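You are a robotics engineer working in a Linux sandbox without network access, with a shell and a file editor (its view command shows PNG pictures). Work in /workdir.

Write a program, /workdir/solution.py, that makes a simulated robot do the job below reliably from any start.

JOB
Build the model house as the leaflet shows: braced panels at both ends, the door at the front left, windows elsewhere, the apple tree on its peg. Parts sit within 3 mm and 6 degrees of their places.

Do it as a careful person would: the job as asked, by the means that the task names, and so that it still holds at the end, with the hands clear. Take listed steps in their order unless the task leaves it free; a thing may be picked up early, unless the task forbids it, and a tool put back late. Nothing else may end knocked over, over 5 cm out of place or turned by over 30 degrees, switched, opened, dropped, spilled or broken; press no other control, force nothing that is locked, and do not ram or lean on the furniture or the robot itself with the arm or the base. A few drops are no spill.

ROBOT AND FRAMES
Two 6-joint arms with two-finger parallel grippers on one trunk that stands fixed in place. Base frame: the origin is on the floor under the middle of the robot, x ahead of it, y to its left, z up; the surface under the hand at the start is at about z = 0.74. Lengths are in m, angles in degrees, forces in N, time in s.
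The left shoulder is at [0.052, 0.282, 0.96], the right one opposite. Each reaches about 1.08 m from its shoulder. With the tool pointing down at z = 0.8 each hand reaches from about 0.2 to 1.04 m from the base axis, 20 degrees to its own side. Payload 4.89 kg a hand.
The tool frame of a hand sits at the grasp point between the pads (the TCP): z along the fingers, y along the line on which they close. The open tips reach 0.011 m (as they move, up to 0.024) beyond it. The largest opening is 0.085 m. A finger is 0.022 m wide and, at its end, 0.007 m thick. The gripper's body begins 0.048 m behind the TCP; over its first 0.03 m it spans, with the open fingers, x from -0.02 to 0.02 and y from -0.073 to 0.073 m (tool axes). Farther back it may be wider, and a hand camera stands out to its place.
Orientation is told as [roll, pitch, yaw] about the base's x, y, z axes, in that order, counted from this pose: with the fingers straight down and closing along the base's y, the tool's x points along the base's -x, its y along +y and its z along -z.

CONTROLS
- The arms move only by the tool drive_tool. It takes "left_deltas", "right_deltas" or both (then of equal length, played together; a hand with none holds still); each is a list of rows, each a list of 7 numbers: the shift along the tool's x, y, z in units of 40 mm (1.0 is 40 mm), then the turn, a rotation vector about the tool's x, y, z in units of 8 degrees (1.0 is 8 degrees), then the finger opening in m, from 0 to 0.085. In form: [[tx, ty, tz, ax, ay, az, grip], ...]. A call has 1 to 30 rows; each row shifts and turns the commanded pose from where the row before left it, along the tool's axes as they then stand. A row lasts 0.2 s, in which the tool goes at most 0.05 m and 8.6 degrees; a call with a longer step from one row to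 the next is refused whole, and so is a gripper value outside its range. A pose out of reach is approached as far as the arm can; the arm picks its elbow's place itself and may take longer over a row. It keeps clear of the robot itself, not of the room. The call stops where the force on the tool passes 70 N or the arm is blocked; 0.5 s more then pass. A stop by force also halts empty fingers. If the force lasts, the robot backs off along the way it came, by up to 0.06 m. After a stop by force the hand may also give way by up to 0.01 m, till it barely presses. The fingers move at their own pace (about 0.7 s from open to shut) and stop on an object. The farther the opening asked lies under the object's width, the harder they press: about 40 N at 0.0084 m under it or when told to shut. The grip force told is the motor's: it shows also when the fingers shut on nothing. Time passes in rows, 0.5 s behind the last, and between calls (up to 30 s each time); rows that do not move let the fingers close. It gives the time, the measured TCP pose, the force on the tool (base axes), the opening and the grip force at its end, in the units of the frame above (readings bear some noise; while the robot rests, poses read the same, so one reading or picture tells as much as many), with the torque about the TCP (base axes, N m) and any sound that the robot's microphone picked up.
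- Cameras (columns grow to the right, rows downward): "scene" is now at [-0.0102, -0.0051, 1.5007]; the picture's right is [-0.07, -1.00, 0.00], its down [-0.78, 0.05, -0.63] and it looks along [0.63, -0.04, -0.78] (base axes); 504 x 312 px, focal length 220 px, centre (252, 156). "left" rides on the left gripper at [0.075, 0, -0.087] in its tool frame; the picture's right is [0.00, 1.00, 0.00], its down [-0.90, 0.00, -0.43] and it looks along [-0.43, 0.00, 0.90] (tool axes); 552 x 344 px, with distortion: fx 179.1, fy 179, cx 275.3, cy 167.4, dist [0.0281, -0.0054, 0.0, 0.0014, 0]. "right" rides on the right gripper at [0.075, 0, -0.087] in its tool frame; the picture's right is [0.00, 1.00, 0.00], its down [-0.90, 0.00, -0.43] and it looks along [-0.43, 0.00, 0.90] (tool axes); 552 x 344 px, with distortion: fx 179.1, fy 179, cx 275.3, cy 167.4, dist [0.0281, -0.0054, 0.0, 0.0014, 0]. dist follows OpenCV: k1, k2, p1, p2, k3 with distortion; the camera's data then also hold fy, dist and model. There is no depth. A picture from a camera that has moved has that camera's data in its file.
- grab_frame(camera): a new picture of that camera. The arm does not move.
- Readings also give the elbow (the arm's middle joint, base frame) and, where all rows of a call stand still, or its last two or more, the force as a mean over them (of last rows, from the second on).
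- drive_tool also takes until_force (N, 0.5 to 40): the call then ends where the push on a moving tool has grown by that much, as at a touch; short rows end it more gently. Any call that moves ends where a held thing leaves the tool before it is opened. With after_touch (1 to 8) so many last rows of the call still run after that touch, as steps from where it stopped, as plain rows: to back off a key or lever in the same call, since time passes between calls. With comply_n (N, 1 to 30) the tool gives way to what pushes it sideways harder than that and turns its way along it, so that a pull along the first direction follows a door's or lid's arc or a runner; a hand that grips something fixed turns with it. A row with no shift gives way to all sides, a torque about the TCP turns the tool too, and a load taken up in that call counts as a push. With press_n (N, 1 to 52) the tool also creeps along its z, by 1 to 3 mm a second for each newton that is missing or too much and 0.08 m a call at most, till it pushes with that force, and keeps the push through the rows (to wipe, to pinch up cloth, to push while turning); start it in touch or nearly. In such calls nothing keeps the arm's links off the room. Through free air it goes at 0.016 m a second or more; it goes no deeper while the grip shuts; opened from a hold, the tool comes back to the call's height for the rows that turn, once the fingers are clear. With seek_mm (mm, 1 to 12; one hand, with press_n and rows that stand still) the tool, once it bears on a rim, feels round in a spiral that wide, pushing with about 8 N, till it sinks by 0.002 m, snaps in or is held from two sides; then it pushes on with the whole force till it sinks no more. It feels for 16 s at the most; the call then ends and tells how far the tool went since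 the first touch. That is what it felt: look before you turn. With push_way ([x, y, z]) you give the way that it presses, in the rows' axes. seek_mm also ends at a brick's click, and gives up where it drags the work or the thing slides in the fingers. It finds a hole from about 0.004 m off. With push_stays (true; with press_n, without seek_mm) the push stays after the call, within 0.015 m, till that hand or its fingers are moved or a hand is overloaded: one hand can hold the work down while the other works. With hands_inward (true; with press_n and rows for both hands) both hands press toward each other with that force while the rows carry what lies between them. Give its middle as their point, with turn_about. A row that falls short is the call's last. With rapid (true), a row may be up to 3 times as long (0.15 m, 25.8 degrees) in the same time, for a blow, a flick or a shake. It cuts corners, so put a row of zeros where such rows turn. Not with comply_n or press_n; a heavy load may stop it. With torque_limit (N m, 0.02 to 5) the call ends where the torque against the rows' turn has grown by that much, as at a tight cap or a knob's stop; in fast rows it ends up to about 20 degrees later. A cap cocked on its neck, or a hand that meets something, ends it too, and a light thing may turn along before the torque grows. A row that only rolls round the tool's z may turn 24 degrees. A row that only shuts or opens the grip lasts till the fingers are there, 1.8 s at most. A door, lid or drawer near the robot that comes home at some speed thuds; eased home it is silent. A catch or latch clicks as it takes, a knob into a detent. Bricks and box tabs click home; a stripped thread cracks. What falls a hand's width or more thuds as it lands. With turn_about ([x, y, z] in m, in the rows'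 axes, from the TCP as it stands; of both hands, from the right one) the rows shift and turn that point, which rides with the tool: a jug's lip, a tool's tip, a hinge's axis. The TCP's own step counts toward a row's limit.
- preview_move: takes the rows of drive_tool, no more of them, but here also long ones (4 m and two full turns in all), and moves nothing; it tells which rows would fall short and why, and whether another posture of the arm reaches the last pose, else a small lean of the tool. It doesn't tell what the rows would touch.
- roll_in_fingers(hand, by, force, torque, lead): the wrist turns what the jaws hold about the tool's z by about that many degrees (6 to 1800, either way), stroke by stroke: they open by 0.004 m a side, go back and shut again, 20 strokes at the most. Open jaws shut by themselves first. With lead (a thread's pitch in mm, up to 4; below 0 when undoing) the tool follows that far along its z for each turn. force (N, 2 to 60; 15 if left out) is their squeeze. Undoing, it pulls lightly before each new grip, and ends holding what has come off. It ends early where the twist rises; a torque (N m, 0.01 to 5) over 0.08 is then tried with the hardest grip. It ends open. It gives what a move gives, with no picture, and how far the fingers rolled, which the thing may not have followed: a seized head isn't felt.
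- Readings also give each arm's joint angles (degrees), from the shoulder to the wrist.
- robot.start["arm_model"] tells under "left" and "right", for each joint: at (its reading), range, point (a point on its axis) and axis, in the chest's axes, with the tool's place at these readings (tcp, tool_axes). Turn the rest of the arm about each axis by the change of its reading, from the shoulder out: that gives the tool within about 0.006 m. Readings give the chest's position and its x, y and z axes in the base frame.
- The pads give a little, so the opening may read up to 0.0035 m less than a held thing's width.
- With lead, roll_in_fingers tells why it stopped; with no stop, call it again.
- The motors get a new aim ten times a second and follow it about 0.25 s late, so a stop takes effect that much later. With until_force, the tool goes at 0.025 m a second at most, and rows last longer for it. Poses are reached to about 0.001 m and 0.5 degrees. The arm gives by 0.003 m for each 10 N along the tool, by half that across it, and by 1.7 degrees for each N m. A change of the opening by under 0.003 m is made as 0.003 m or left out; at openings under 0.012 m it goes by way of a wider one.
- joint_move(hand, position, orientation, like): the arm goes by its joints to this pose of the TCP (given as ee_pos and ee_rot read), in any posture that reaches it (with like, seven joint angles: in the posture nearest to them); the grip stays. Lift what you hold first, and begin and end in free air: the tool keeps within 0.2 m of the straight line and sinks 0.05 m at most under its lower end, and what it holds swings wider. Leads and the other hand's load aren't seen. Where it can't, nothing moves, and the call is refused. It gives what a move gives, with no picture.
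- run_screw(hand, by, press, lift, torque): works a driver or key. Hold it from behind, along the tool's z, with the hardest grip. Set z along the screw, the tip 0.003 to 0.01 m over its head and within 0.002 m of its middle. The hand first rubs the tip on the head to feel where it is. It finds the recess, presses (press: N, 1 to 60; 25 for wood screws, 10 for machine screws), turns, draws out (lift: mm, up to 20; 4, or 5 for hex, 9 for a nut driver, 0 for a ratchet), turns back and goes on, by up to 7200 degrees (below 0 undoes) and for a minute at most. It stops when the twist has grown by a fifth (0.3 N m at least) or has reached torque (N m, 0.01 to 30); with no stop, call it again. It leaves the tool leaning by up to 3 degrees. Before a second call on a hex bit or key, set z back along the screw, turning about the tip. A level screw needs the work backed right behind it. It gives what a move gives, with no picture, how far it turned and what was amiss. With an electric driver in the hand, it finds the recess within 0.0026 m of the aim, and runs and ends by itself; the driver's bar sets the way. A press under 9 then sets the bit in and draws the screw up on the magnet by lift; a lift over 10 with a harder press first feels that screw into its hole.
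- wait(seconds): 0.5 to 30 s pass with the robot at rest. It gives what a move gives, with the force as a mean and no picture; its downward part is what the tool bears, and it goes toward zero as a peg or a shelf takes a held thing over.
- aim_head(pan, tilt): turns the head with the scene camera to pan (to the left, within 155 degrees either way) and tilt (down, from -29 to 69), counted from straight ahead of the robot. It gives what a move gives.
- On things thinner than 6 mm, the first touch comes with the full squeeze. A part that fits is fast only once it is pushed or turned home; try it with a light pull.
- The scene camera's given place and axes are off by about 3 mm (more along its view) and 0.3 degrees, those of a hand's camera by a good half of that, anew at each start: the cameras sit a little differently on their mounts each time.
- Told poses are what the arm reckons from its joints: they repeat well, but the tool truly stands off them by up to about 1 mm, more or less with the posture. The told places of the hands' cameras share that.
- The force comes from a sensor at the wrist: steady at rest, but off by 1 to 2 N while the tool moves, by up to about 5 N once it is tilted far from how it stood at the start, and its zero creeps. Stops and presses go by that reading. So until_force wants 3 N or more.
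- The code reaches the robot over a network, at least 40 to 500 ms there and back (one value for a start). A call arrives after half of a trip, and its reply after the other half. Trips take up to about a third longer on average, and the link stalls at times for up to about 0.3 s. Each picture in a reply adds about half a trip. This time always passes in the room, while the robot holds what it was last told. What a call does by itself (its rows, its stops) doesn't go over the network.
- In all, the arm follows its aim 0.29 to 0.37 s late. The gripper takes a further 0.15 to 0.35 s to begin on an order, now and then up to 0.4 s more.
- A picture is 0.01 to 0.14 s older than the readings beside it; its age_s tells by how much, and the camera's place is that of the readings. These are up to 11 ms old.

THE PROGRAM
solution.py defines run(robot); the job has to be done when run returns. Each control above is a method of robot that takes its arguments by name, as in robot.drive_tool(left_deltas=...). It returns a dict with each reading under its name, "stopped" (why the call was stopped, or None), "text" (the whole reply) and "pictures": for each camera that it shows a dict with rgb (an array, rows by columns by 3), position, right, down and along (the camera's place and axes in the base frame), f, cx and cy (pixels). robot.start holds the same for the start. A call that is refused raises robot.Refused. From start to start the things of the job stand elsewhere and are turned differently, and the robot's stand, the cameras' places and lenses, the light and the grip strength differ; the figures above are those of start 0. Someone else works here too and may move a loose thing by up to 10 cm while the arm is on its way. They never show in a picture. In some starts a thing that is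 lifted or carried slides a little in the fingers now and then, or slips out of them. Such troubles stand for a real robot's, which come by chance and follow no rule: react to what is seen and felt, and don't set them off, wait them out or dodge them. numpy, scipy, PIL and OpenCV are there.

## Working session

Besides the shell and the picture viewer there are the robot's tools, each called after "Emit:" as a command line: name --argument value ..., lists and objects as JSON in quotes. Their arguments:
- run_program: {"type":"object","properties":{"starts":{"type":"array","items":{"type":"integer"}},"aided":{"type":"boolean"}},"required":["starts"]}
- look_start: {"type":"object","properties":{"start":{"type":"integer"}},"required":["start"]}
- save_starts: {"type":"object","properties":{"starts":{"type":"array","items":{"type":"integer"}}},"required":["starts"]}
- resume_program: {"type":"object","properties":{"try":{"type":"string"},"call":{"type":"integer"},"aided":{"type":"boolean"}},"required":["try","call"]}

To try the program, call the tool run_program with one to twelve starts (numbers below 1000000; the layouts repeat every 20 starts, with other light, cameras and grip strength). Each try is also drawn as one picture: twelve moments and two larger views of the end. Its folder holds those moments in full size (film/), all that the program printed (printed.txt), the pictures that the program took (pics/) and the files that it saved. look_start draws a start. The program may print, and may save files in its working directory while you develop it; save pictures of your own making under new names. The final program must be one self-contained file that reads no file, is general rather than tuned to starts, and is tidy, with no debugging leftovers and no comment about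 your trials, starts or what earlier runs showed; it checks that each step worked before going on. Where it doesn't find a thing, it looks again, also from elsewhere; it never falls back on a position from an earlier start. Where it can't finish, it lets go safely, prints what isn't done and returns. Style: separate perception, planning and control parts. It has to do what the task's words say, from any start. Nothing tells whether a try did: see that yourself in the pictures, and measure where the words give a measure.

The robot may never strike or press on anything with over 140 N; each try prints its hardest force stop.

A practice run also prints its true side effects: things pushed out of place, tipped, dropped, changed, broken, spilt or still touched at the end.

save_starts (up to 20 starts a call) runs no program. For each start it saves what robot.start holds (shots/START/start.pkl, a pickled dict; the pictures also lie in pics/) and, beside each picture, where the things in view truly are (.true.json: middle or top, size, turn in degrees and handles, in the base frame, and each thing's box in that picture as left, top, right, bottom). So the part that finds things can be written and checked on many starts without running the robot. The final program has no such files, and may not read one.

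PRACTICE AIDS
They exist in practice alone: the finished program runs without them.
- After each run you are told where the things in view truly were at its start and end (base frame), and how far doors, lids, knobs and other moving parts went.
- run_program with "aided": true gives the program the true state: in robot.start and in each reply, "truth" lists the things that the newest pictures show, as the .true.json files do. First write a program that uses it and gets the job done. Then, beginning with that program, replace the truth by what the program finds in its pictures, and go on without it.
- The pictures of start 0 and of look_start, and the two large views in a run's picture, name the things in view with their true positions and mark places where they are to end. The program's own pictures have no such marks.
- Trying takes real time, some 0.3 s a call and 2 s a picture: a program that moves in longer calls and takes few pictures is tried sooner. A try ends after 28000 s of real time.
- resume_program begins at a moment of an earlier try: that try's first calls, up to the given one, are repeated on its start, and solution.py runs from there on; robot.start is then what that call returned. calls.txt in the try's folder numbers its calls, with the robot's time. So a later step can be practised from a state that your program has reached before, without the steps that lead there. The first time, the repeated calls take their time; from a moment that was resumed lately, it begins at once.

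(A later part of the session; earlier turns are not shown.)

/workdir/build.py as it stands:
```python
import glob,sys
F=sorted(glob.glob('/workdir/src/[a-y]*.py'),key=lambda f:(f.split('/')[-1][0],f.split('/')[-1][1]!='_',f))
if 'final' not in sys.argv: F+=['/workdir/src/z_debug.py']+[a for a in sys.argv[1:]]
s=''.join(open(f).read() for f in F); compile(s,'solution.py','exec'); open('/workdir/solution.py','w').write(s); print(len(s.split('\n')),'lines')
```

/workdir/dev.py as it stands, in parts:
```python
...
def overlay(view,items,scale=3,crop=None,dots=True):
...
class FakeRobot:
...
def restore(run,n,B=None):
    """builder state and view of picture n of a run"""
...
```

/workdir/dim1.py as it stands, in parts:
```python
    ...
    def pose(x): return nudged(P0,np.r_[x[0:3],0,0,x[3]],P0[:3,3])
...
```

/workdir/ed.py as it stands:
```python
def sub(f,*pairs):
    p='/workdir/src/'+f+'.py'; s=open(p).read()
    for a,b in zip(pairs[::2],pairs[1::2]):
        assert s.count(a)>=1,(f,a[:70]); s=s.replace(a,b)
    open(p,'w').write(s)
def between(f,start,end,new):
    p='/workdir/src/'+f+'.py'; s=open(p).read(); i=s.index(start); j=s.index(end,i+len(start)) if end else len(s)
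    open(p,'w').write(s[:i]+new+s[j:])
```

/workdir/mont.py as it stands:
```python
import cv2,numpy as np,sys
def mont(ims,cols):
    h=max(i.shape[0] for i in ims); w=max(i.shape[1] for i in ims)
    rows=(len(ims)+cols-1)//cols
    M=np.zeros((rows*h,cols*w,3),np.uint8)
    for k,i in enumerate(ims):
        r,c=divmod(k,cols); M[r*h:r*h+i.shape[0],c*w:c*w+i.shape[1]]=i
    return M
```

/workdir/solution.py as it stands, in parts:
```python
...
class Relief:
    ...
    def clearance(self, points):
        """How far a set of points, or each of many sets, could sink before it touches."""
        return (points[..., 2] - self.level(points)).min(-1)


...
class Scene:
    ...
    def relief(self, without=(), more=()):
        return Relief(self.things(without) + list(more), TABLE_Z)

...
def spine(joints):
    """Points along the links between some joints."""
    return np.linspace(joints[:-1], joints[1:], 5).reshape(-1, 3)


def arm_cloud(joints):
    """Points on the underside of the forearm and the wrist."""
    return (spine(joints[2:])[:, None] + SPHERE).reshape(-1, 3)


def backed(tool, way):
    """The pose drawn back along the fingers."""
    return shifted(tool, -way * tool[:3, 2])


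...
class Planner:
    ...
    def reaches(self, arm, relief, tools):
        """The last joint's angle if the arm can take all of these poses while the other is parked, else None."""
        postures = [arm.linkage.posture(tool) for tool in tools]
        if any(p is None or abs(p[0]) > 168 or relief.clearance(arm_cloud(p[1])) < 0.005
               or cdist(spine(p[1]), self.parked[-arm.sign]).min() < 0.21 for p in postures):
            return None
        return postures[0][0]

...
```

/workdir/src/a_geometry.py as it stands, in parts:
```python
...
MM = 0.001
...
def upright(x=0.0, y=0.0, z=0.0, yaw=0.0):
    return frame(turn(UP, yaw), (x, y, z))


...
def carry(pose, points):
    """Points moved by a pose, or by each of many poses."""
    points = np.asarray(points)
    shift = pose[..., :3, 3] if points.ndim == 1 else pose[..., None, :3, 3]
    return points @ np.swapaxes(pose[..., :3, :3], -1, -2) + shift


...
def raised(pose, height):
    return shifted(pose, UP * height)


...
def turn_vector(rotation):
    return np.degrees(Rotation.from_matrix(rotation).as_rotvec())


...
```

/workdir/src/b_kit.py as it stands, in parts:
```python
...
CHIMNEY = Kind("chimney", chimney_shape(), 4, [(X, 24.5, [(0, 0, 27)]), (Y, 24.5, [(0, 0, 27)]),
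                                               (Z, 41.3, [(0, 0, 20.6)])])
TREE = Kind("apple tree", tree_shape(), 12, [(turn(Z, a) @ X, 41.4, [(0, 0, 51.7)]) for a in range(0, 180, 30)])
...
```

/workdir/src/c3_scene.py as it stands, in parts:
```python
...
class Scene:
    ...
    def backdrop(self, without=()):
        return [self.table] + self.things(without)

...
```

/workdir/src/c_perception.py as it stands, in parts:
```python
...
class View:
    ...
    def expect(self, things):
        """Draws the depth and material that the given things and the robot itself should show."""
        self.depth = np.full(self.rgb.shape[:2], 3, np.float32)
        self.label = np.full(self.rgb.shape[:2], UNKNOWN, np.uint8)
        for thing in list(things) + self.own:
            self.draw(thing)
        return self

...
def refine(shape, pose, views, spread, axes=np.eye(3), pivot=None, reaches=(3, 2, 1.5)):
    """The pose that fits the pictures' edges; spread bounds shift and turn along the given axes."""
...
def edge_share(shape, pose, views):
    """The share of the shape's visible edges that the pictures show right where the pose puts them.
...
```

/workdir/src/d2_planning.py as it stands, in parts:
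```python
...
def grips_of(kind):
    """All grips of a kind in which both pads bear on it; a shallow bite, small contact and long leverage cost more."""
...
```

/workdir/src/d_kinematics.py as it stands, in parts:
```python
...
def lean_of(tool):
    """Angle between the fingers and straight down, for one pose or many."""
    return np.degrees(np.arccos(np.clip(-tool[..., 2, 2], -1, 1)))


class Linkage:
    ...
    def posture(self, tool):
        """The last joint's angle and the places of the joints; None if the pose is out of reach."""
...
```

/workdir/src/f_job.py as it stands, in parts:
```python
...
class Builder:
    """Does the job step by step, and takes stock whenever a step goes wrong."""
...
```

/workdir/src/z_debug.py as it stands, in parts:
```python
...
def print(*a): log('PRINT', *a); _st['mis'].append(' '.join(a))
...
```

View /tmp/m.png

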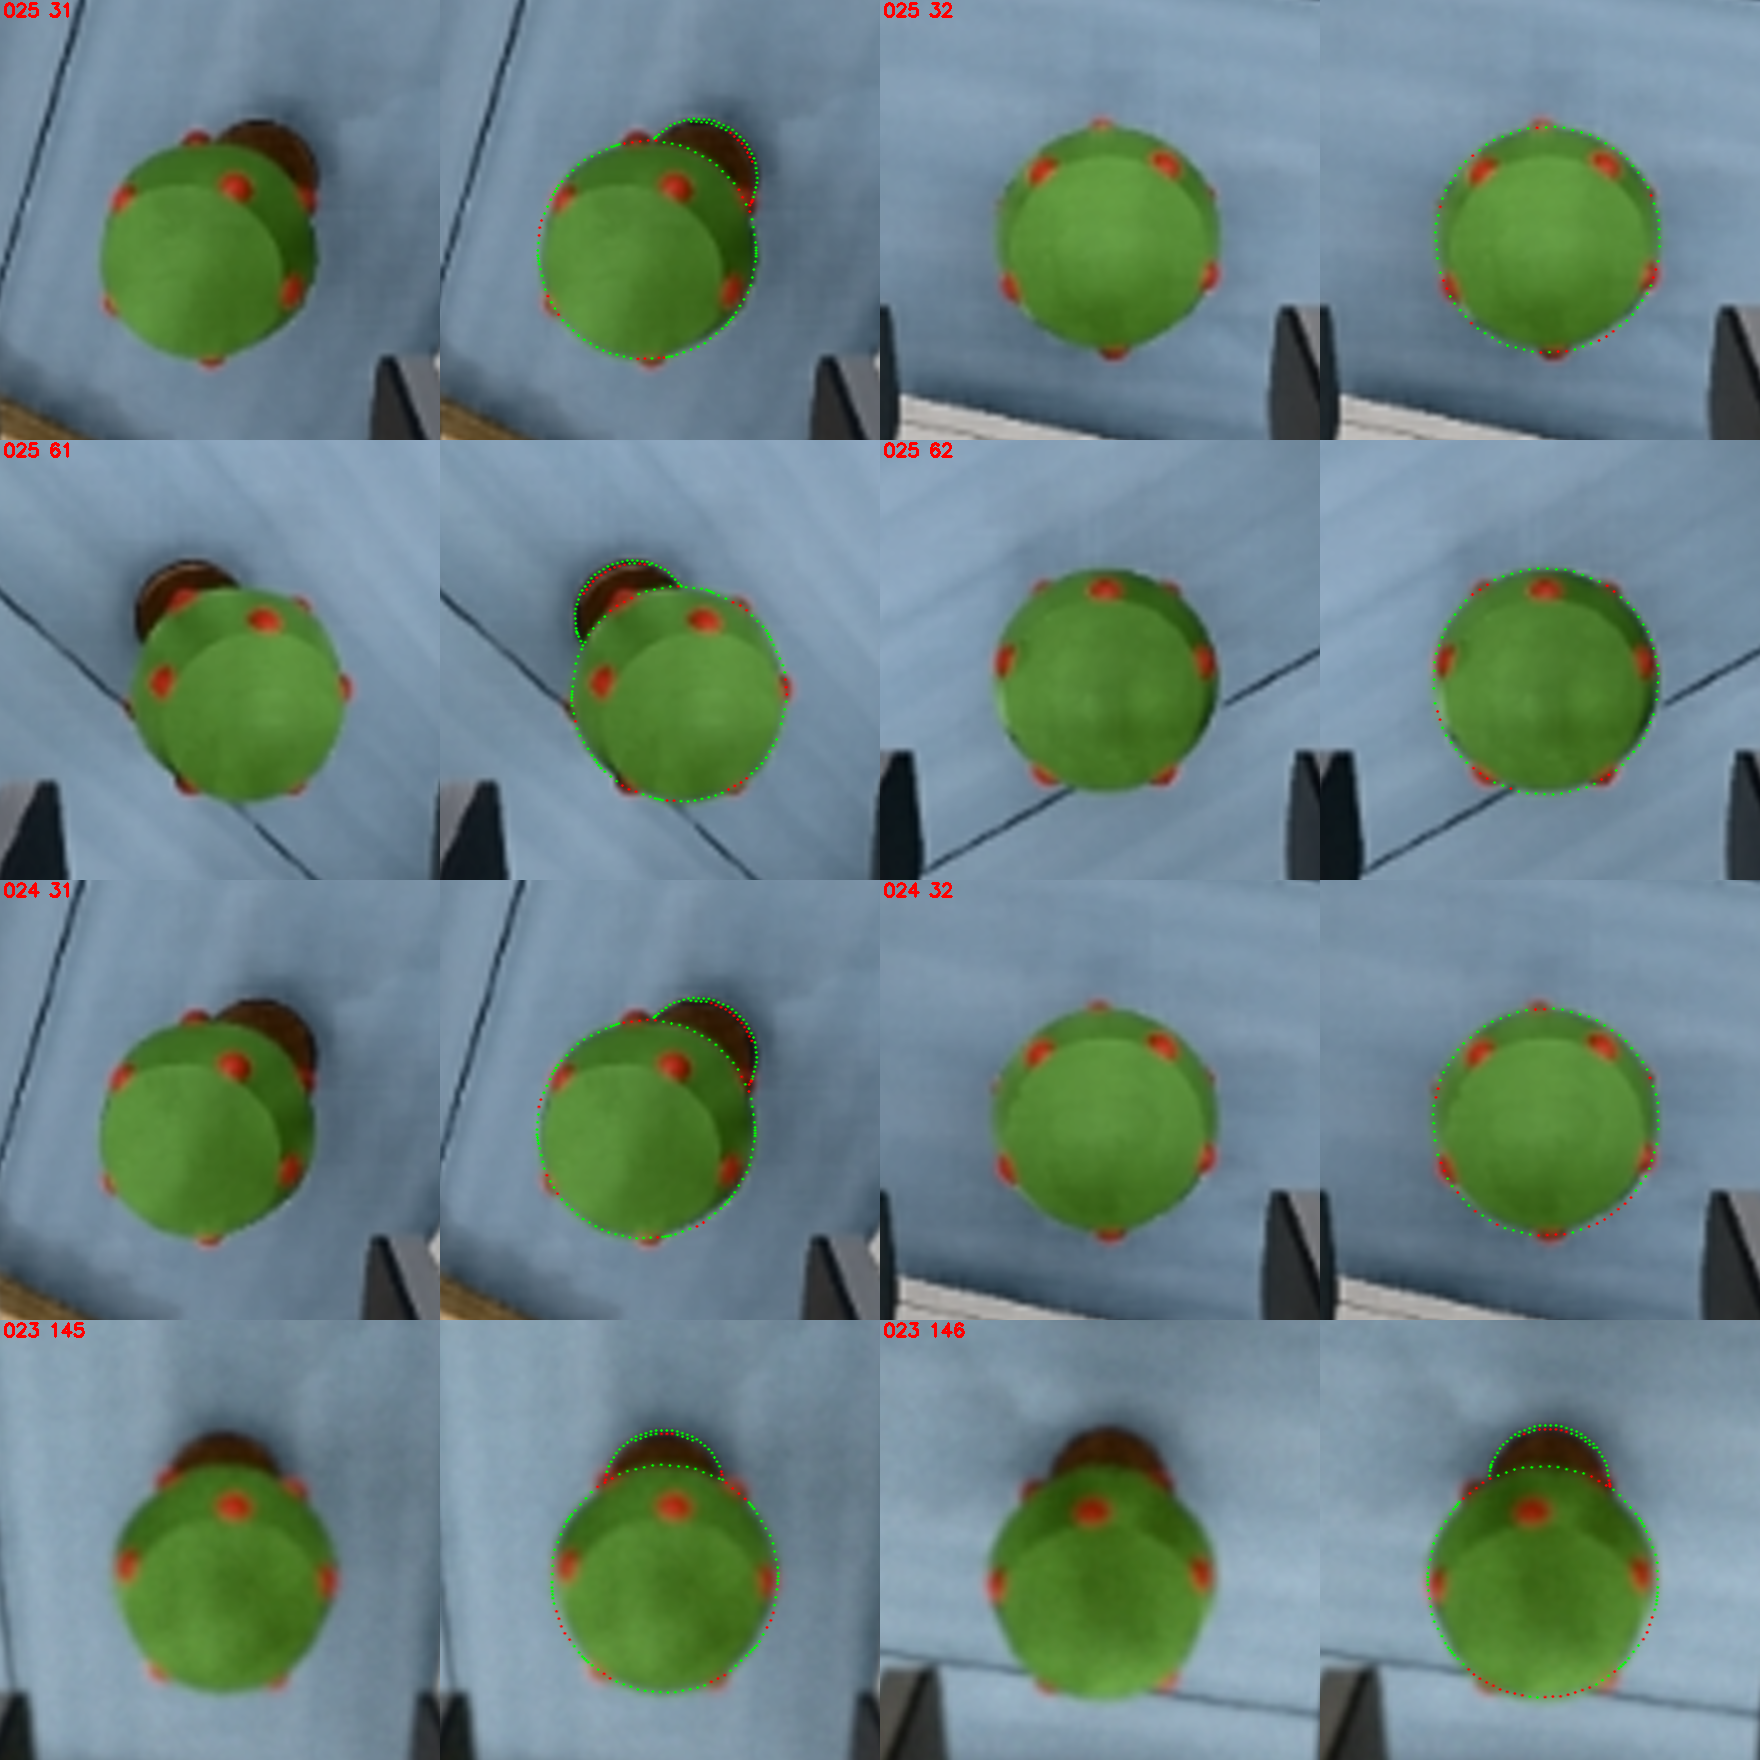

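```bash
cd /workdir && cat > t_tr5.py <<'E'
from dev import *
B=Builder(FakeRobot(11)); ims=[]
for run,n in [('025_start2011',51),('025_start2011',33),('025_start2011',63),('024_start2011',33),('023_start2011',147)]:
    v=restore(run,n,B); arm=B.hands.arms[v.arm]; sc=B.scene
    v.expect(sc.backdrop([arm.load])); p=arm.pose@arm.hold; ax=arm.pose[:3,:3]; pads=carry(p,[0,0,.0517])
    for sway,re in ((2,(3,2,1.5)),(4,(3,2,1.5)),(4,(6,4,3,2,1.5)),(3,(5,4,3,2,1.5))):
        q=refine(TREE.shape,p,[v],np.array([.4*MM,.25*MM,.4*MM,sway,sway,.2]),ax,pads,re)
        print(run[:3],n,sway,re,ax.T@(q[:3,3]-p[:3,3])*1000,ax.T@turn_vector(q[:3,:3]@p[:3,:3].T),'e%.2f'%edge_share(TREE.shape,q,[v]))
        if n in(51,147): ims.append(overlay(v,[(TREE.shape,q)],scale=4,crop=110))
cv2.imwrite('/tmp/m.png',mont(ims,4))
for run,n in (('024_start2011',19),('025_start2011',15)):
    v=restore(run,n,B); arm=B.hands.arms[v.arm]; print(run,arm.side,arm.pose[:3,3],lean_of(arm.pose)); print(arm.linkage.posture(arm.pose)[1]*1000)
for side,goal,g in ((1,upright(.38,.1,.74,-90),(0,-16,36)),(0,upright(.38,.11,.74,180),(16,0,36))):
    arm=B.hands.arms[side]
    for grip in grips_of(CHIMNEY):
        if np.abs(grip.pose[:3,3]*1000-g).max()<0.7 and abs(lean_of(goal@grip.pose)-60)<1:
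            for h in (0,.03):
                ps=arm.linkage.posture(raised(goal@grip.pose,h))
                if ps: print(arm.side,h,'roll %.0f'%ps[0],np.round(ps[1][2:]*1000).tolist())
E
python t_tr5.py
```

```text
025 51 2 (3, 2, 1.5) [ 1.18  0.47 -0.16] [-0.58  1.02 -0.  ] e0.55
025 51 4 (3, 2, 1.5) [ 1.27  0.42 -0.13] [-0.53  1.13  0.  ] e0.56
025 51 4 (6, 4, 3, 2, 1.5) [4.38 3.6  0.26] [-4.02  4.46 -0.  ] e0.82
025 51 3 (5, 4, 3, 2, 1.5) [4.38 3.59 0.25] [-4.01  4.45 -0.  ] e0.81
025 33 2 (3, 2, 1.5) [-0.02 -0.33 -0.71] [0.23 0.78 0.  ] e0.61
025 33 4 (3, 2, 1.5) [ 1.57 -1.49 -0.33] [1.46 2.49 0.  ] e0.58
025 33 4 (6, 4, 3, 2, 1.5) [ 1.44 -1.45 -0.35] [1.46 2.37 0.  ] e0.65
025 33 3 (5, 4, 3, 2, 1.5) [ 1.34 -1.74 -0.4 ] [1.75 2.23 0.01] e0.62
025 63 2 (3, 2, 1.5) [-0.5   0.28 -0.5 ] [-0.18  0.08 -0.  ] e0.57
025 63 4 (3, 2, 1.5) [1.63 1.09 0.03] [-1.11  2.44 -0.  ] e0.56
025 63 4 (6, 4, 3, 2, 1.5) [1.58 1.13 0.02] [-1.15  2.38 -0.  ] e0.56
025 63 3 (5, 4, 3, 2, 1.5) [ 0.33  0.4  -0.31] [-0.32  1.01 -0.  ] e0.55
024 33 2 (3, 2, 1.5) [-0.01 -0.33 -0.59] [0.03 0.54 0.  ] e0.60
024 33 4 (3, 2, 1.5) [ 2.02 -0.68 -0.18] [0.43 2.72 0.  ] e0.60
024 33 4 (6, 4, 3, 2, 1.5) [-0.45 -1.55 -0.79] [ 1.39 -0.05 -0.01] e0.60
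024 33 3 (5, 4, 3, 2, 1.5) [-0.34 -0.44 -0.74] [ 0.17  0.1  -0.01] e0.58
023 147 2 (3, 2, 1.5) [-0.62 -0.   -0.46] [ 0.27 -0.13  0.  ] e0.55
023 147 4 (3, 2, 1.5) [-0.61 -0.03 -0.46] [ 0.3  -0.12  0.  ] e0.54
023 147 4 (6, 4, 3, 2, 1.5) [-0.61 -0.01 -0.45] [ 0.28 -0.11  0.  ] e0.54
023 147 3 (5, 4, 3, 2, 1.5) [-0.62 -0.   -0.45] [ 0.27 -0.12  0.  ] e0.55
024_start2011 right [0.36 0.11 0.81] 60.20019991149476
[[ -65.61 -362.8   960.  ]
 [  65.73  -72.66 1241.48]
 [ 185.06 -126.68 1241.48]
 [ 235.38  -15.52  868.93]
 [ 119.63   36.88  868.93]
 [ 153.2   111.05  927.03]
 [ 239.98  110.7   877.33]]
025_start2011 left [0.37 0.09 0.81] 59.8
[[ -55.13  344.36  960.  ]
 [  84.09  133.12 1301.53]
 [ 193.46  205.2  1301.53]
 [ 236.02  140.63  917.24]
 [ 129.98   70.75  917.24]
 [ 184.69  -12.26  927.63]
 [ 259.61   30.82  877.33]]
left 0 roll -149 [[282.0, 146.0, 1198.0], [209.0, 233.0, 823.0], [112.0, 151.0, 823.0], [155.0, 100.0, 897.0], [241.0, 100.0, 847.0]]
left 0.03 roll -149 [[263.0, 168.0, 1235.0], [209.0, 233.0, 853.0], [112.0, 151.0, 853.0], [155.0, 100.0, 927.0], [241.0, 100.0, 877.0]]
left 0 roll 31 [[282.0, 146.0, 1198.0], [209.0, 233.0, 823.0], [112.0, 151.0, 823.0], [155.0, 100.0, 897.0], [241.0, 100.0, 847.0]]
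left 0.03 roll 31 [[263.0, 168.0, 1235.0], [209.0, 233.0, 853.0], [112.0, 151.0, 853.0], [155.0, 100.0, 927.0], [241.0, 100.0, 877.0]]
right 0 roll 132 [[194.0, -109.0, 1217.0], [237.0, -17.0, 839.0], [121.0, 36.0, 839.0], [155.0, 110.0, 897.0], [241.0, 110.0, 847.0]]
right 0.03 roll 132 [[186.0, -127.0, 1241.0], [237.0, -17.0, 869.0], [121.0, 36.0, 869.0], [155.0, 110.0, 927.0], [241.0, 110.0, 877.0]]
right 0 roll -48 [[194.0, -109.0, 1217.0], [237.0, -17.0, 839.0], [121.0, 36.0, 839.0], [155.0, 110.0, 897.0], [241.0, 110.0, 847.0]]
right 0.03 roll -48 [[186.0, -127.0, 1241.0], [237.0, -17.0, 869.0], [121.0, 36.0, 869.0], [155.0, 110.0, 927.0], [241.0, 110.0, 877.0]]
```

View /tmp/m.png

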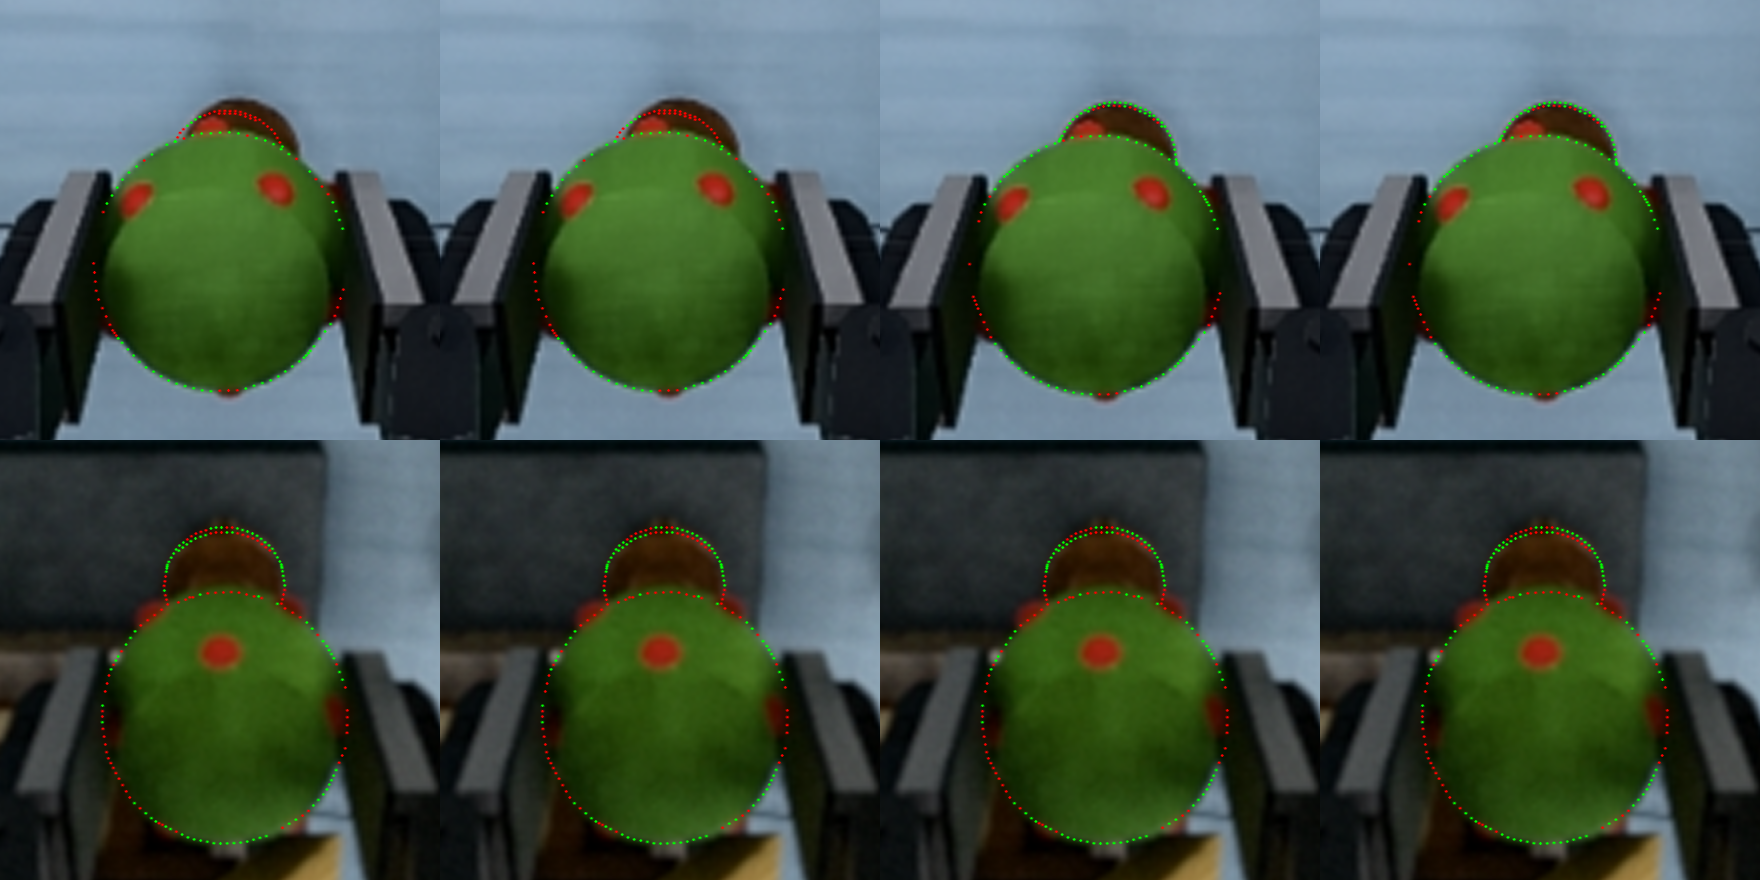

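```bash
cd /workdir && grep -h "short by" runs/0*/log.txt | sed -E 's/.*(row [0-9]+: )//; s/; short by.*//' | sort | uniq -c; python - <<'E'
from ed import *
sub('d2_planning','''def backed(tool, way):''','''def trunk_gap(joints):
    """How far the wrist's joints stay from the line between the shoulders, seen from above."""
    x, y, _ = joints[3:].T
    return np.hypot(x, np.maximum(np.abs(y) - 0.2, 0)).min()


def backed(tool, way):''',
'''        if any(p is None or abs(p[0]) > 168 or relief.clearance(arm_cloud(p[1])) < 0.005
               or cdist(spine(p[1]), self.parked[-arm.sign]).min() < 0.21 for p in postures):''',
'''        if any(p is None or abs(p[0]) > 168 or relief.clearance(arm_cloud(p[1])) < 0.005 or trunk_gap(p[1]) < 0.14
               or cdist(spine(p[1]), self.parked[-arm.sign]).min() < 0.21 for p in postures):''')
E
python build.py final; awk 'length>120' solution.py | wc -l; OMP_NUM_THREADS=1 timeout 560 python t_sim.py 18,19,16,11 21 > /tmp/sim3.txt 2>&1; wc -l /tmp/sim3.txt; grep -vE ": (hand |stand )?inst  " /tmp/sim3.txt
```

```text
      2 joint 3 at its end (1 is at the shoulder)
      3 joint 6 at its end (1 is at the shoulder)
    455 the arm would meet the other arm
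      3 the arm would meet the robot's body
2294 lines
0
84 /tmp/sim3.txt
1800 chimney      at [ 0.31 -0.14] up [-0.  0. -1.]: drag lay stand inst  30s
1802 chimney      at [ 0.68 -0.04] up [-0.  0. -1.]: lay stand inst  18s
1803 chimney      at [0.78 0.11] up [-0.  0. -1.]: lay stand inst  19s
1804 chimney      at [ 0.5  -0.11] up [-0.  0. -1.]: lay stand inst  10s
1807 chimney      at [0.38 0.02] up [0. 1. 0.]: drag lay stand inst  7s
1809 chimney      at [ 0.43 -0.25] up [-0.  0. -1.]: lay stand inst  12s
1810 chimney      at [ 0.72 -0.1 ] up [ 0. -1.  0.]: APPL:stand lay stand inst  13s
1811 chimney      at [ 0.57 -0.37] up [-0.  0. -1.]: lay stand inst  11s
1812 chimney      at [ 0.46 -0.05] up [ 0. -1.  0.]: lay stand inst  7s
1814 chimney      at [ 0.43 -0.24] up [-0.  0. -1.]: lay stand inst  11s
1815 chimney      at [ 0.66 -0.13] up [0. 1. 0.]: lay stand inst  1s
1816 chimney      at [0.4  0.08] up [-0.  0. -1.]: lay stand inst  16s
1818 chimney      at [ 0.5  -0.16] up [-0.  0. -1.]: lay stand inst  9s
1913 apple tree   at [ 0.67 -0.08] up [0.2 1.  0.1]: drag inst  4s
```

```bash
cd /workdir && grep -c "meet the other arm" runs/0*/log.txt | grep -v ":0"; cp solution.py v/final4.py; md5sum solution.py; grep -c "hook\|pickle" solution.py
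```

```text
runs/011_start1/log.txt:455
5d2bacc5d1fa999455ada8d17ea4f0ca  solution.py
0
```

Emit:
run_program --starts '[3001,3003,3005,3007,3008,3010,3011,3012,3014,3019]' --aided false

```text
start 3001: the program ran to its end; ended at 1125 s after 474 calls; force stops 0; side effects: none; picture: runs/026_start3001/film.png
truly, at the start (base frame, m): slate base middle [0.615, -0.152, 0.755], turned -90.0 degrees; grooved post middle [0.915, -0.453, 0.783], turned 1.0 degrees; grooved post middle [0.752, -0.147, 0.783], turned -24.0 degrees; grooved post middle [0.561, -0.543, 0.783], turned 160.0 degrees; grooved post middle [0.621, -0.634, 0.783], turned -31.0 degrees; grooved post middle [0.801, -0.59, 0.783], turned -138.0 degrees; grooved post middle [0.836, -0.465, 0.783], turned 32.0 degrees; braced panel middle [0.715, -0.45, 0.779], turned -90.0 degrees; braced panel middle [0.765, -0.36, 0.779], turned -90.0 degrees; window panel middle [0.765, -0.45, 0.779], turned -90.0 degrees; window panel middle [0.665, -0.45, 0.779], turned -90.0 degrees; window panel middle [0.715, -0.36, 0.779], turned -90.0 degrees; door panel middle [0.665, -0.36, 0.779], turned -90.0 degrees; loft floor middle [0.499, 0.096, 0.752], turned -159.0 degrees; gable middle [0.56, -0.45, 0.771], turned -106.0 degrees; gable middle [0.706, -0.573, 0.771], turned -87.0 degrees
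truly, at the end (base frame, m): slate base middle [0.615, -0.152, 0.755], turned -90.0 degrees; grooved post middle [0.577, -0.059, 0.801], turned 0.0 degrees; grooved post middle [0.653, -0.211, 0.801], turned -180.0 degrees; grooved post middle [0.577, -0.211, 0.801], turned 0.0 degrees; grooved post middle [0.577, -0.134, 0.801], turned -90.0 degrees; braced panel middle [0.616, -0.212, 0.803], turned 0.0 degrees; window panel middle [0.578, -0.173, 0.803], turned -90.0 degrees; door panel middle [0.578, -0.096, 0.803], turned -90.0 degrees; loft floor middle [0.615, -0.135, 0.849], turned -90.0 degrees; gable middle [0.616, -0.21, 0.874], turned -90.0 degrees; thatched roof middle [0.616, -0.134, 0.889], turned -90.0 degrees; chimney middle [0.616, -0.057, 0.948], turned -180.0 degrees; chimney middle [0.616, -0.212, 0.948], turned 0.0 degrees; iris strip middle [0.616, -0.134, 0.94], turned 90.0 degrees; apple tree middle [0.563, -0.262, 0.794], turned -12.0 degrees
The house is built.

start 3003: the program ran to its end; ended at 1237 s after 521 calls; force stops 0; side effects: none; picture: runs/026_start3003/film.png
truly, at the start (base frame, m): slate base middle [0.47, -0.115, 0.755], turned 173.0 degrees; grooved post middle [0.694, -0.589, 0.783], turned 152.0 degrees; grooved post middle [0.842, -0.61, 0.783], turned 53.0 degrees; grooved post middle [0.654, -0.639, 0.783], turned -122.0 degrees; grooved post middle [0.477, -0.373, 0.783], turned 72.0 degrees; grooved post middle [0.658, -0.536, 0.783], turned -30.0 degrees; grooved post middle [0.393, -0.562, 0.783], turned -119.0 degrees; braced panel middle [0.704, -0.422, 0.779], turned -95.0 degrees; braced panel middle [0.762, -0.337, 0.779], turned -95.0 degrees; window panel middle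 [0.754, -0.426, 0.779], turned -95.0 degrees; window panel middle [0.654, -0.417, 0.779], turned -95.0 degrees; window panel middle [0.712, -0.332, 0.779], turned -95.0 degrees; door panel middle [0.662, -0.328, 0.779], turned -95.0 degrees; loft floor middle [0.46, 0.208, 0.752], turned 93.0 degrees; gable middle [0.513, -0.537, 0.771], turned -104.0 degrees; gable middle [0.821, -0.523, 0.771], turned -113.0 degrees
truly, at the end (base frame, m): slate base middle [0.47, -0.115, 0.755], turned 173.0 degrees; grooved post middle [0.417, -0.07, 0.801], turned 82.0 degrees; grooved post middle [0.558, -0.165, 0.801], turned 83.0 degrees; grooved post middle [0.407, -0.145, 0.801], turned -7.0 degrees; grooved post middle [0.482, -0.155, 0.801], turned -97.0 degrees; braced panel middle [0.412, -0.107, 0.803], turned -98.0 degrees; window panel middle [0.444, -0.15, 0.803], turned -7.0 degrees; window panel middle [0.52, -0.159, 0.803], turned -8.0 degrees; loft floor middle [0.488, -0.118, 0.849], turned -7.0 degrees; thatched roof middle [0.488, -0.117, 0.889], turned 173.0 degrees; chimney middle [0.411, -0.108, 0.948], turned 172.0 degrees; chimney middle [0.565, -0.128, 0.948], turned 83.0 degrees; iris strip middle [0.488, -0.118, 0.94], turned 173.0 degrees; apple tree middle [0.368, -0.049, 0.794], turned -82.0 degrees
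Looking again: the chimney is not where it should be.
The house is built.

start 3005: the program ran to its end; ended at 1562 s after 601 calls; force stops 0; side effects: none; picture: runs/026_start3005/film.png
truly, at the start (base frame, m): slate base middle [0.498, 0.018, 0.755], turned 177.0 degrees; grooved post middle [0.622, -0.18, 0.783], turned -78.0 degrees; grooved post middle [0.727, -0.418, 0.783], turned -175.0 degrees; grooved post middle [0.619, -0.099, 0.783], turned -95.0 degrees; grooved post middle [0.543, -0.226, 0.783], turned -91.0 degrees; grooved post middle [0.905, -0.227, 0.783], turned 179.0 degrees; grooved post middle [0.622, -0.275, 0.783], turned -53.0 degrees; braced panel middle [0.793, -0.287, 0.779], turned -83.0 degrees; braced panel middle [0.832, -0.191, 0.779], turned -83.0 degrees; window panel middle [0.843, -0.281, 0.779], turned -83.0 degrees; window panel middle [0.743, -0.293, 0.779], turned -83.0 degrees; window panel middle [0.782, -0.198, 0.779], turned -83.0 degrees; door panel middle [0.732, -0.204, 0.779], turned -83.0 degrees; loft floor middle [0.573, 0.327, 0.752], turned 103.0 degrees; gable middle [0.571, -0.353, 0.771], turned -68.0 degrees; gable middle [0.832, -0.39, 0.771], turned -55.0 degrees
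truly, at the end (base frame, m): slate base middle [0.498, 0.018, 0.755], turned 177.0 degrees; grooved post middle [0.514, -0.02, 0.801], turned -93.0 degrees; grooved post middle [0.441, 0.059, 0.801], turned 177.0 degrees; grooved post middle [0.59, -0.024, 0.801], turned -94.0 degrees; grooved post middle [0.438, -0.017, 0.801], turned -93.0 degrees; braced panel middle [0.44, 0.021, 0.803], turned -92.0 degrees; window panel middle [0.476, -0.019, 0.803], turned -2.0 degrees; window panel middle [0.551, -0.022, 0.803], turned -3.0 degrees; loft floor middle [0.516, 0.017, 0.849], turned -3.0 degrees; thatched roof middle [0.515, 0.017, 0.889], turned 177.0 degrees; chimney middle [0.438, 0.022, 0.948], turned -94.0 degrees; chimney middle [0.593, 0.013, 0.948], turned 176.0 degrees; iris strip middle [0.515, 0.017, 0.94], turned -3.0 degrees; apple tree middle [0.39, 0.075, 0.794], turned -60.0 degrees
Looking again: the post slipped out of the fingers.
Looking again: the fingers did not close on the chimney as planned.
The house is built.

start 3007: the program ran to its end; ended at 1131 s after 527 calls; force stops 0; side effects: none; picture: runs/026_start3007/film.png
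truly, at the start (base frame, m): slate base middle [0.374, -0.017, 0.755], turned 6.0 degrees; grooved post middle [0.545, -0.209, 0.783], turned -10.0 degrees; grooved post middle [0.605, -0.059, 0.783], turned -45.0 degrees; grooved post middle [0.903, -0.397, 0.783], turned 29.0 degrees; grooved post middle [0.805, -0.339, 0.783], turned 152.0 degrees; grooved post middle [0.419, -0.17, 0.783], turned 50.0 degrees; grooved post middle [0.264, -0.252, 0.783], turned -16.0 degrees; braced panel middle [0.679, -0.326, 0.779], turned -91.0 degrees; braced panel middle [0.731, -0.237, 0.779], turned -91.0 degrees; window panel middle [0.729, -0.327, 0.779], turned -91.0 degrees; window panel middle [0.629, -0.325, 0.779], turned -91.0 degrees; window panel middle [0.681, -0.236, 0.779], turned -91.0 degrees; door panel middle [0.631, -0.235, 0.779], turned -91.0 degrees; loft floor middle [0.325, 0.22, 0.752], turned 140.0 degrees; gable middle [0.535, -0.367, 0.771], turned -113.0 degrees; gable middle [0.638, -0.481, 0.771], turned -72.0 degrees
truly, at the end (base frame, m): slate base middle [0.374, -0.017, 0.755], turned 6.0 degrees; grooved post middle [0.285, -0.065, 0.801], turned 6.0 degrees; grooved post middle [0.437, -0.049, 0.801], turned 96.0 degrees; grooved post middle [0.361, -0.057, 0.801], turned -174.0 degrees; grooved post middle [0.277, 0.01, 0.801], turned 96.0 degrees; braced panel middle [0.282, -0.027, 0.803], turned -84.0 degrees; window panel middle [0.399, -0.054, 0.803], turned 6.0 degrees; door panel middle [0.323, -0.061, 0.803], turned 6.0 degrees; loft floor middle [0.358, -0.019, 0.849], turned -174.0 degrees; thatched roof middle [0.357, -0.019, 0.889], turned 6.0 degrees; chimney middle [0.28, -0.027, 0.948], turned -174.0 degrees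; chimney middle [0.435, -0.01, 0.948], turned 7.0 degrees; iris strip middle [0.358, -0.018, 0.94], turned -174.0 degrees; apple tree middle [0.489, -0.058, 0.794], turned -45.0 degrees
The house is built.

start 3008: the program ran to its end; ended at 1195 s after 491 calls; force stops 0; side effects: none; picture: runs/026_start3008/film.png
truly, at the start (base frame, m): slate base middle [0.615, -0.152, 0.755], turned -90.0 degrees; grooved post middle [0.764, -0.037, 0.783], turned 140.0 degrees; grooved post middle [0.824, -0.492, 0.783], turned -55.0 degrees; grooved post middle [0.472, -0.281, 0.783], turned 129.0 degrees; grooved post middle [0.398, -0.362, 0.783], turned 130.0 degrees; grooved post middle [0.633, -0.591, 0.783], turned 15.0 degrees; grooved post middle [0.599, -0.45, 0.783], turned -148.0 degrees; braced panel middle [0.715, -0.45, 0.779], turned -90.0 degrees; braced panel middle [0.765, -0.36, 0.779], turned -90.0 degrees; window panel middle [0.765, -0.45, 0.779], turned -90.0 degrees; window panel middle [0.665, -0.45, 0.779], turned -90.0 degrees; window panel middle [0.715, -0.36, 0.779], turned -90.0 degrees; door panel middle [0.665, -0.36, 0.779], turned -90.0 degrees; loft floor middle [0.487, 0.156, 0.752], turned -180.0 degrees; gable middle [0.474, -0.534, 0.771], turned -92.0 degrees; gable middle [0.614, -0.543, 0.771], turned -90.0 degrees
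truly, at the end (base frame, m): slate base middle [0.615, -0.152, 0.755], turned -90.0 degrees; grooved post middle [0.577, -0.135, 0.801], turned -1.0 degrees; grooved post middle [0.577, -0.059, 0.801], turned -180.0 degrees; grooved post middle [0.577, -0.211, 0.801], turned 90.0 degrees; grooved post middle [0.653, -0.211, 0.801], turned -90.0 degrees; braced panel middle [0.616, -0.212, 0.803], turned 0.0 degrees; window panel middle [0.577, -0.174, 0.803], turned -90.0 degrees; door panel middle [0.578, -0.097, 0.803], turned -90.0 degrees; loft floor middle [0.615, -0.136, 0.849], turned 89.0 degrees; gable middle [0.614, -0.211, 0.874], turned -91.0 degrees; thatched roof middle [0.615, -0.135, 0.889], turned -91.0 degrees; chimney middle [0.616, -0.057, 0.948], turned 0.0 degrees; chimney middle [0.613, -0.213, 0.948], turned -91.0 degrees; iris strip middle [0.614, -0.135, 0.94], turned 89.0 degrees; apple tree middle [0.563, -0.262, 0.794], turned 23.0 degrees
The house is built.

start 3010: the program ran to its end; ended at 1029 s after 499 calls; force stops 0; side effects: none; picture: runs/026_start3010/film.png
truly, at the start (base frame, m): slate base middle [0.609, -0.043, 0.755], turned 111.0 degrees; grooved post middle [0.568, -0.483, 0.783], turned -90.0 degrees; grooved post middle [0.797, -0.065, 0.783], turned -12.0 degrees; grooved post middle [0.619, -0.405, 0.783], turned -170.0 degrees; grooved post middle [0.648, -0.275, 0.783], turned -105.0 degrees; grooved post middle [0.786, 0.013, 0.783], turned 23.0 degrees; grooved post middle [0.504, -0.239, 0.783], turned -90.0 degrees; braced panel middle [0.848, -0.39, 0.779], turned -74.0 degrees; braced panel middle [0.87, -0.289, 0.779], turned -74.0 degrees; window panel middle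 [0.896, -0.376, 0.779], turned -74.0 degrees; window panel middle [0.8, -0.404, 0.779], turned -74.0 degrees; window panel middle [0.822, -0.303, 0.779], turned -74.0 degrees; door panel middle [0.774, -0.317, 0.779], turned -74.0 degrees; loft floor middle [0.675, 0.215, 0.752], turned -90.0 degrees; gable middle [0.576, -0.346, 0.771], turned -79.0 degrees; gable middle [0.778, -0.503, 0.771], turned -72.0 degrees
truly, at the end (base frame, m): slate base middle [0.609, -0.043, 0.755], turned 111.0 degrees; grooved post middle [0.623, 0.025, 0.801], turned -69.0 degrees; grooved post middle [0.579, -0.073, 0.801], turned 21.0 degrees; grooved post middle [0.678, -0.117, 0.801], turned -69.0 degrees; grooved post middle [0.607, -0.144, 0.801], turned 21.0 degrees; grooved post middle [0.552, -0.001, 0.801], turned -69.0 degrees; braced panel middle [0.587, 0.013, 0.803], turned 20.0 degrees; braced panel middle [0.642, -0.131, 0.803], turned 21.0 degrees; window panel middle [0.565, -0.037, 0.803], turned -69.0 degrees; window panel middle [0.592, -0.108, 0.803], turned -69.0 degrees; loft floor middle [0.615, -0.06, 0.849], turned -69.0 degrees; thatched roof middle [0.615, -0.059, 0.889], turned -69.0 degrees; chimney middle [0.588, 0.014, 0.948], turned -160.0 degrees; chimney middle [0.642, -0.132, 0.948], turned 20.0 degrees; iris strip middle [0.615, -0.059, 0.94], turned -70.0 degrees; apple tree middle [0.618, 0.079, 0.794], turned -74.0 degrees
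The house is built.

start 3011: the program ran to its end; ended at 1184 s after 543 calls; force stops 0; side effects: none; picture: runs/026_start3011/film.png
truly, at the start (base frame, m): slate base middle [0.523, -0.064, 0.755], turned 8.0 degrees; grooved post middle [0.552, -0.587, 0.783], turned 89.0 degrees; grooved post middle [0.527, -0.34, 0.783], turned -113.0 degrees; grooved post middle [0.83, -0.377, 0.783], turned 44.0 degrees; grooved post middle [0.768, -0.417, 0.783], turned -96.0 degrees; grooved post middle [0.516, -0.197, 0.783], turned 2.0 degrees; grooved post middle [0.581, -0.285, 0.783], turned -120.0 degrees; braced panel middle [0.686, -0.315, 0.779], turned -92.0 degrees; braced panel middle [0.738, -0.226, 0.779], turned -92.0 degrees; window panel middle [0.736, -0.316, 0.779], turned -92.0 degrees; window panel middle [0.636, -0.313, 0.779], turned -92.0 degrees; window panel middle [0.688, -0.225, 0.779], turned -92.0 degrees; door panel middle [0.639, -0.223, 0.779], turned -92.0 degrees; loft floor middle [0.559, 0.201, 0.752], turned 69.0 degrees; gable middle [0.486, -0.396, 0.771], turned -109.0 degrees; gable middle [0.579, -0.523, 0.771], turned -72.0 degrees
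truly, at the end (base frame, m): slate base middle [0.523, -0.064, 0.755], turned 8.0 degrees; grooved post middle [0.586, -0.094, 0.801], turned 98.0 degrees; grooved post middle [0.576, -0.018, 0.801], turned -83.0 degrees; grooved post middle [0.51, -0.104, 0.801], turned 98.0 degrees; grooved post middle [0.435, -0.114, 0.801], turned -82.0 degrees; grooved post middle [0.425, -0.039, 0.801], turned 8.0 degrees; braced panel middle [0.58, -0.056, 0.803], turned -83.0 degrees; braced panel middle [0.43, -0.076, 0.803], turned -82.0 degrees; window panel middle [0.548, -0.098, 0.803], turned 8.0 degrees; door panel middle [0.472, -0.109, 0.803], turned 8.0 degrees; loft floor middle [0.505, -0.067, 0.849], turned 8.0 degrees; gable middle [0.429, -0.076, 0.874], turned 8.0 degrees; gable middle [0.58, -0.056, 0.874], turned 8.0 degrees; thatched roof middle [0.506, -0.066, 0.889], turned -172.0 degrees; chimney middle [0.428, -0.076, 0.948], turned 8.0 degrees; chimney middle [0.583, -0.056, 0.948], turned -83.0 degrees
Looking again: the chimney is not where it should be.
Looking again: the roof is not where it should be.
The house is built.

start 3012: the program ran to its end; ended at 1378 s after 616 calls; force stops 0; side effects: none; picture: runs/026_start3012/film.png
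truly, at the start (base frame, m): slate base middle [0.56, -0.148, 0.755], turned 88.0 degrees; grooved post middle [0.506, -0.327, 0.783], turned -104.0 degrees; grooved post middle [0.669, -0.604, 0.783], turned 62.0 degrees; grooved post middle [0.588, -0.354, 0.783], turned -146.0 degrees; grooved post middle [0.459, -0.315, 0.783], turned 130.0 degrees; grooved post middle [0.936, -0.41, 0.783], turned -137.0 degrees; grooved post middle [0.89, -0.529, 0.783], turned -10.0 degrees; braced panel middle [0.715, -0.45, 0.779], turned -90.0 degrees; braced panel middle [0.765, -0.36, 0.779], turned -90.0 degrees; window panel middle [0.765, -0.45, 0.779], turned -90.0 degrees; window panel middle [0.665, -0.45, 0.779], turned -90.0 degrees; window panel middle [0.715, -0.36, 0.779], turned -90.0 degrees; door panel middle [0.665, -0.36, 0.779], turned -90.0 degrees; loft floor middle [0.506, 0.135, 0.752], turned 2.0 degrees; gable middle [0.531, -0.555, 0.771], turned -89.0 degrees; gable middle [0.754, -0.541, 0.771], turned -114.0 degrees
truly, at the end (base frame, m): slate base middle [0.56, -0.148, 0.755], turned 88.0 degrees; grooved post middle [0.518, -0.24, 0.801], turned -92.0 degrees; grooved post middle [0.524, -0.088, 0.801], turned -92.0 degrees; grooved post middle [0.521, -0.164, 0.801], turned 178.0 degrees; grooved post middle [0.594, -0.243, 0.801], turned -92.0 degrees; grooved post middle [0.6, -0.091, 0.801], turned -1.0 degrees; braced panel middle [0.562, -0.089, 0.803], turned -2.0 degrees; braced panel middle [0.555, -0.242, 0.803], turned -2.0 degrees; window panel middle [0.523, -0.125, 0.803], turned -92.0 degrees; window panel middle [0.519, -0.203, 0.803], turned -92.0 degrees; loft floor middle [0.559, -0.166, 0.849], turned -92.0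 degrees; gable middle [0.557, -0.242, 0.874], turned -92.0 degrees; thatched roof middle [0.56, -0.166, 0.889], turned -92.0 degrees; chimney middle [0.557, -0.244, 0.948], turned 88.0 degrees; chimney middle [0.562, -0.089, 0.948], turned 88.0 degrees; iris strip middle [0.56, -0.165, 0.94], turned 88.0 degrees
Looking again: the post slipped out of the fingers.
Looking again: the loft floor slipped out of the fingers.
The house is built.

start 3014: the program ran to its end; ended at 1004 s after 470 calls; force stops 0; side effects: none; picture: runs/026_start3014/film.png
truly, at the start (base frame, m): slate base middle [0.615, -0.002, 0.755], turned -90.0 degrees; grooved post middle [0.508, -0.216, 0.783], turned 93.0 degrees; grooved post middle [0.613, -0.406, 0.783], turned -179.0 degrees; grooved post middle [0.718, -0.436, 0.783], turned -136.0 degrees; grooved post middle [0.446, -0.106, 0.783], turned -177.0 degrees; grooved post middle [0.457, -0.392, 0.783], turned 73.0 degrees; grooved post middle [0.538, -0.171, 0.783], turned -49.0 degrees; braced panel middle [0.693, -0.294, 0.779], turned -85.0 degrees; braced panel middle [0.735, -0.2, 0.779], turned -85.0 degrees; window panel middle [0.743, -0.29, 0.779], turned -85.0 degrees; window panel middle [0.643, -0.299, 0.779], turned -85.0 degrees; window panel middle [0.685, -0.205, 0.779], turned -85.0 degrees; door panel middle [0.635, -0.209, 0.779], turned -85.0 degrees; loft floor middle [0.52, 0.218, 0.752], turned -174.0 degrees; gable middle [0.487, -0.333, 0.771], turned -95.0 degrees; gable middle [0.828, -0.395, 0.771], turned -61.0 degrees
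truly, at the end (base frame, m): slate base middle [0.615, -0.002, 0.755], turned -90.0 degrees; grooved post middle [0.653, -0.061, 0.801], turned 90.0 degrees; grooved post middle [0.577, 0.091, 0.801], turned -90.0 degrees; grooved post middle [0.577, -0.061, 0.801], turned -90.0 degrees; grooved post middle [0.577, 0.015, 0.801], turned 89.0 degrees; braced panel middle [0.615, -0.061, 0.803], turned -1.0 degrees; window panel middle [0.577, -0.022, 0.803], turned -91.0 degrees; door panel middle [0.577, 0.054, 0.803], turned -90.0 degrees; loft floor middle [0.615, 0.014, 0.849], turned 90.0 degrees; gable middle [0.615, -0.062, 0.874], turned -90.0 degrees; thatched roof middle [0.615, 0.014, 0.889], turned -90.0 degrees; chimney middle [0.615, 0.092, 0.948], turned 0.0 degrees; chimney middle [0.615, -0.064, 0.948], turned -180.0 degrees; iris strip middle [0.614, 0.014, 0.94], turned 90.0 degrees; apple tree middle [0.563, -0.113, 0.794], turned -64.0 degrees
The house is built.

start 3019: the program ran to its end; ended at 1578 s after 637 calls; force stops 1, the hardest at 180 N; side effects: none; picture: runs/026_start3019/film.png
truly, at the start (base frame, m): slate base middle [0.514, -0.034, 0.755], turned 161.0 degrees; grooved post middle [0.845, -0.03, 0.783], turned 21.0 degrees; grooved post middle [0.518, -0.221, 0.783], turned 6.0 degrees; grooved post middle [0.441, -0.247, 0.783], turned -149.0 degrees; grooved post middle [0.786, -0.453, 0.783], turned 130.0 degrees; grooved post middle [0.825, -0.178, 0.783], turned 69.0 degrees; grooved post middle [0.435, -0.351, 0.783], turned 111.0 degrees; braced panel middle [0.765, -0.35, 0.779], turned -90.0 degrees; braced panel middle [0.815, -0.26, 0.779], turned -90.0 degrees; window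 panel middle [0.815, -0.35, 0.779], turned -90.0 degrees; window panel middle [0.715, -0.35, 0.779], turned -90.0 degrees; window panel middle [0.765, -0.26, 0.779], turned -90.0 degrees; door panel middle [0.715, -0.26, 0.779], turned -90.0 degrees; loft floor middle [0.515, 0.236, 0.752], turned 29.0 degrees; gable middle [0.656, -0.426, 0.771], turned -81.0 degrees; gable middle [0.752, -0.535, 0.771], turned -65.0 degrees
truly, at the end (base frame, m): slate base middle [0.514, -0.034, 0.755], turned 161.0 degrees; grooved post middle [0.591, -0.1, 0.801], turned -19.0 degrees; grooved post middle [0.519, -0.076, 0.801], turned -109.0 degrees; grooved post middle [0.471, 0.021, 0.801], turned 162.0 degrees; grooved post middle [0.447, -0.051, 0.801], turned 162.0 degrees; braced panel middle [0.458, -0.015, 0.803], turned -109.0 degrees; window panel middle [0.483, -0.063, 0.803], turned -19.0 degrees; window panel middle [0.555, -0.087, 0.803], turned -18.0 degrees; loft floor middle [0.531, -0.039, 0.849], turned -18.0 degrees; gable middle [0.459, -0.015, 0.874], turned -18.0 degrees; thatched roof middle [0.53, -0.039, 0.889], turned 162.0 degrees; chimney middle [0.456, -0.014, 0.948], turned -108.0 degrees; chimney middle [0.604, -0.063, 0.948], turned -18.0 degrees; iris strip middle [0.53, -0.039, 0.94], turned 162.0 degrees; apple tree middle [0.426, 0.052, 0.794], turned 22.0 degrees
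Looking again: the chimney slipped out of the fingers.
Looking again: the chimney is not where it should be.
Looking again: the chimney had to be drawn into the open.
Looking again: the chimney slipped out of the fingers.
Looking again: the left hand did not get where it was sent.
The house is built.
```

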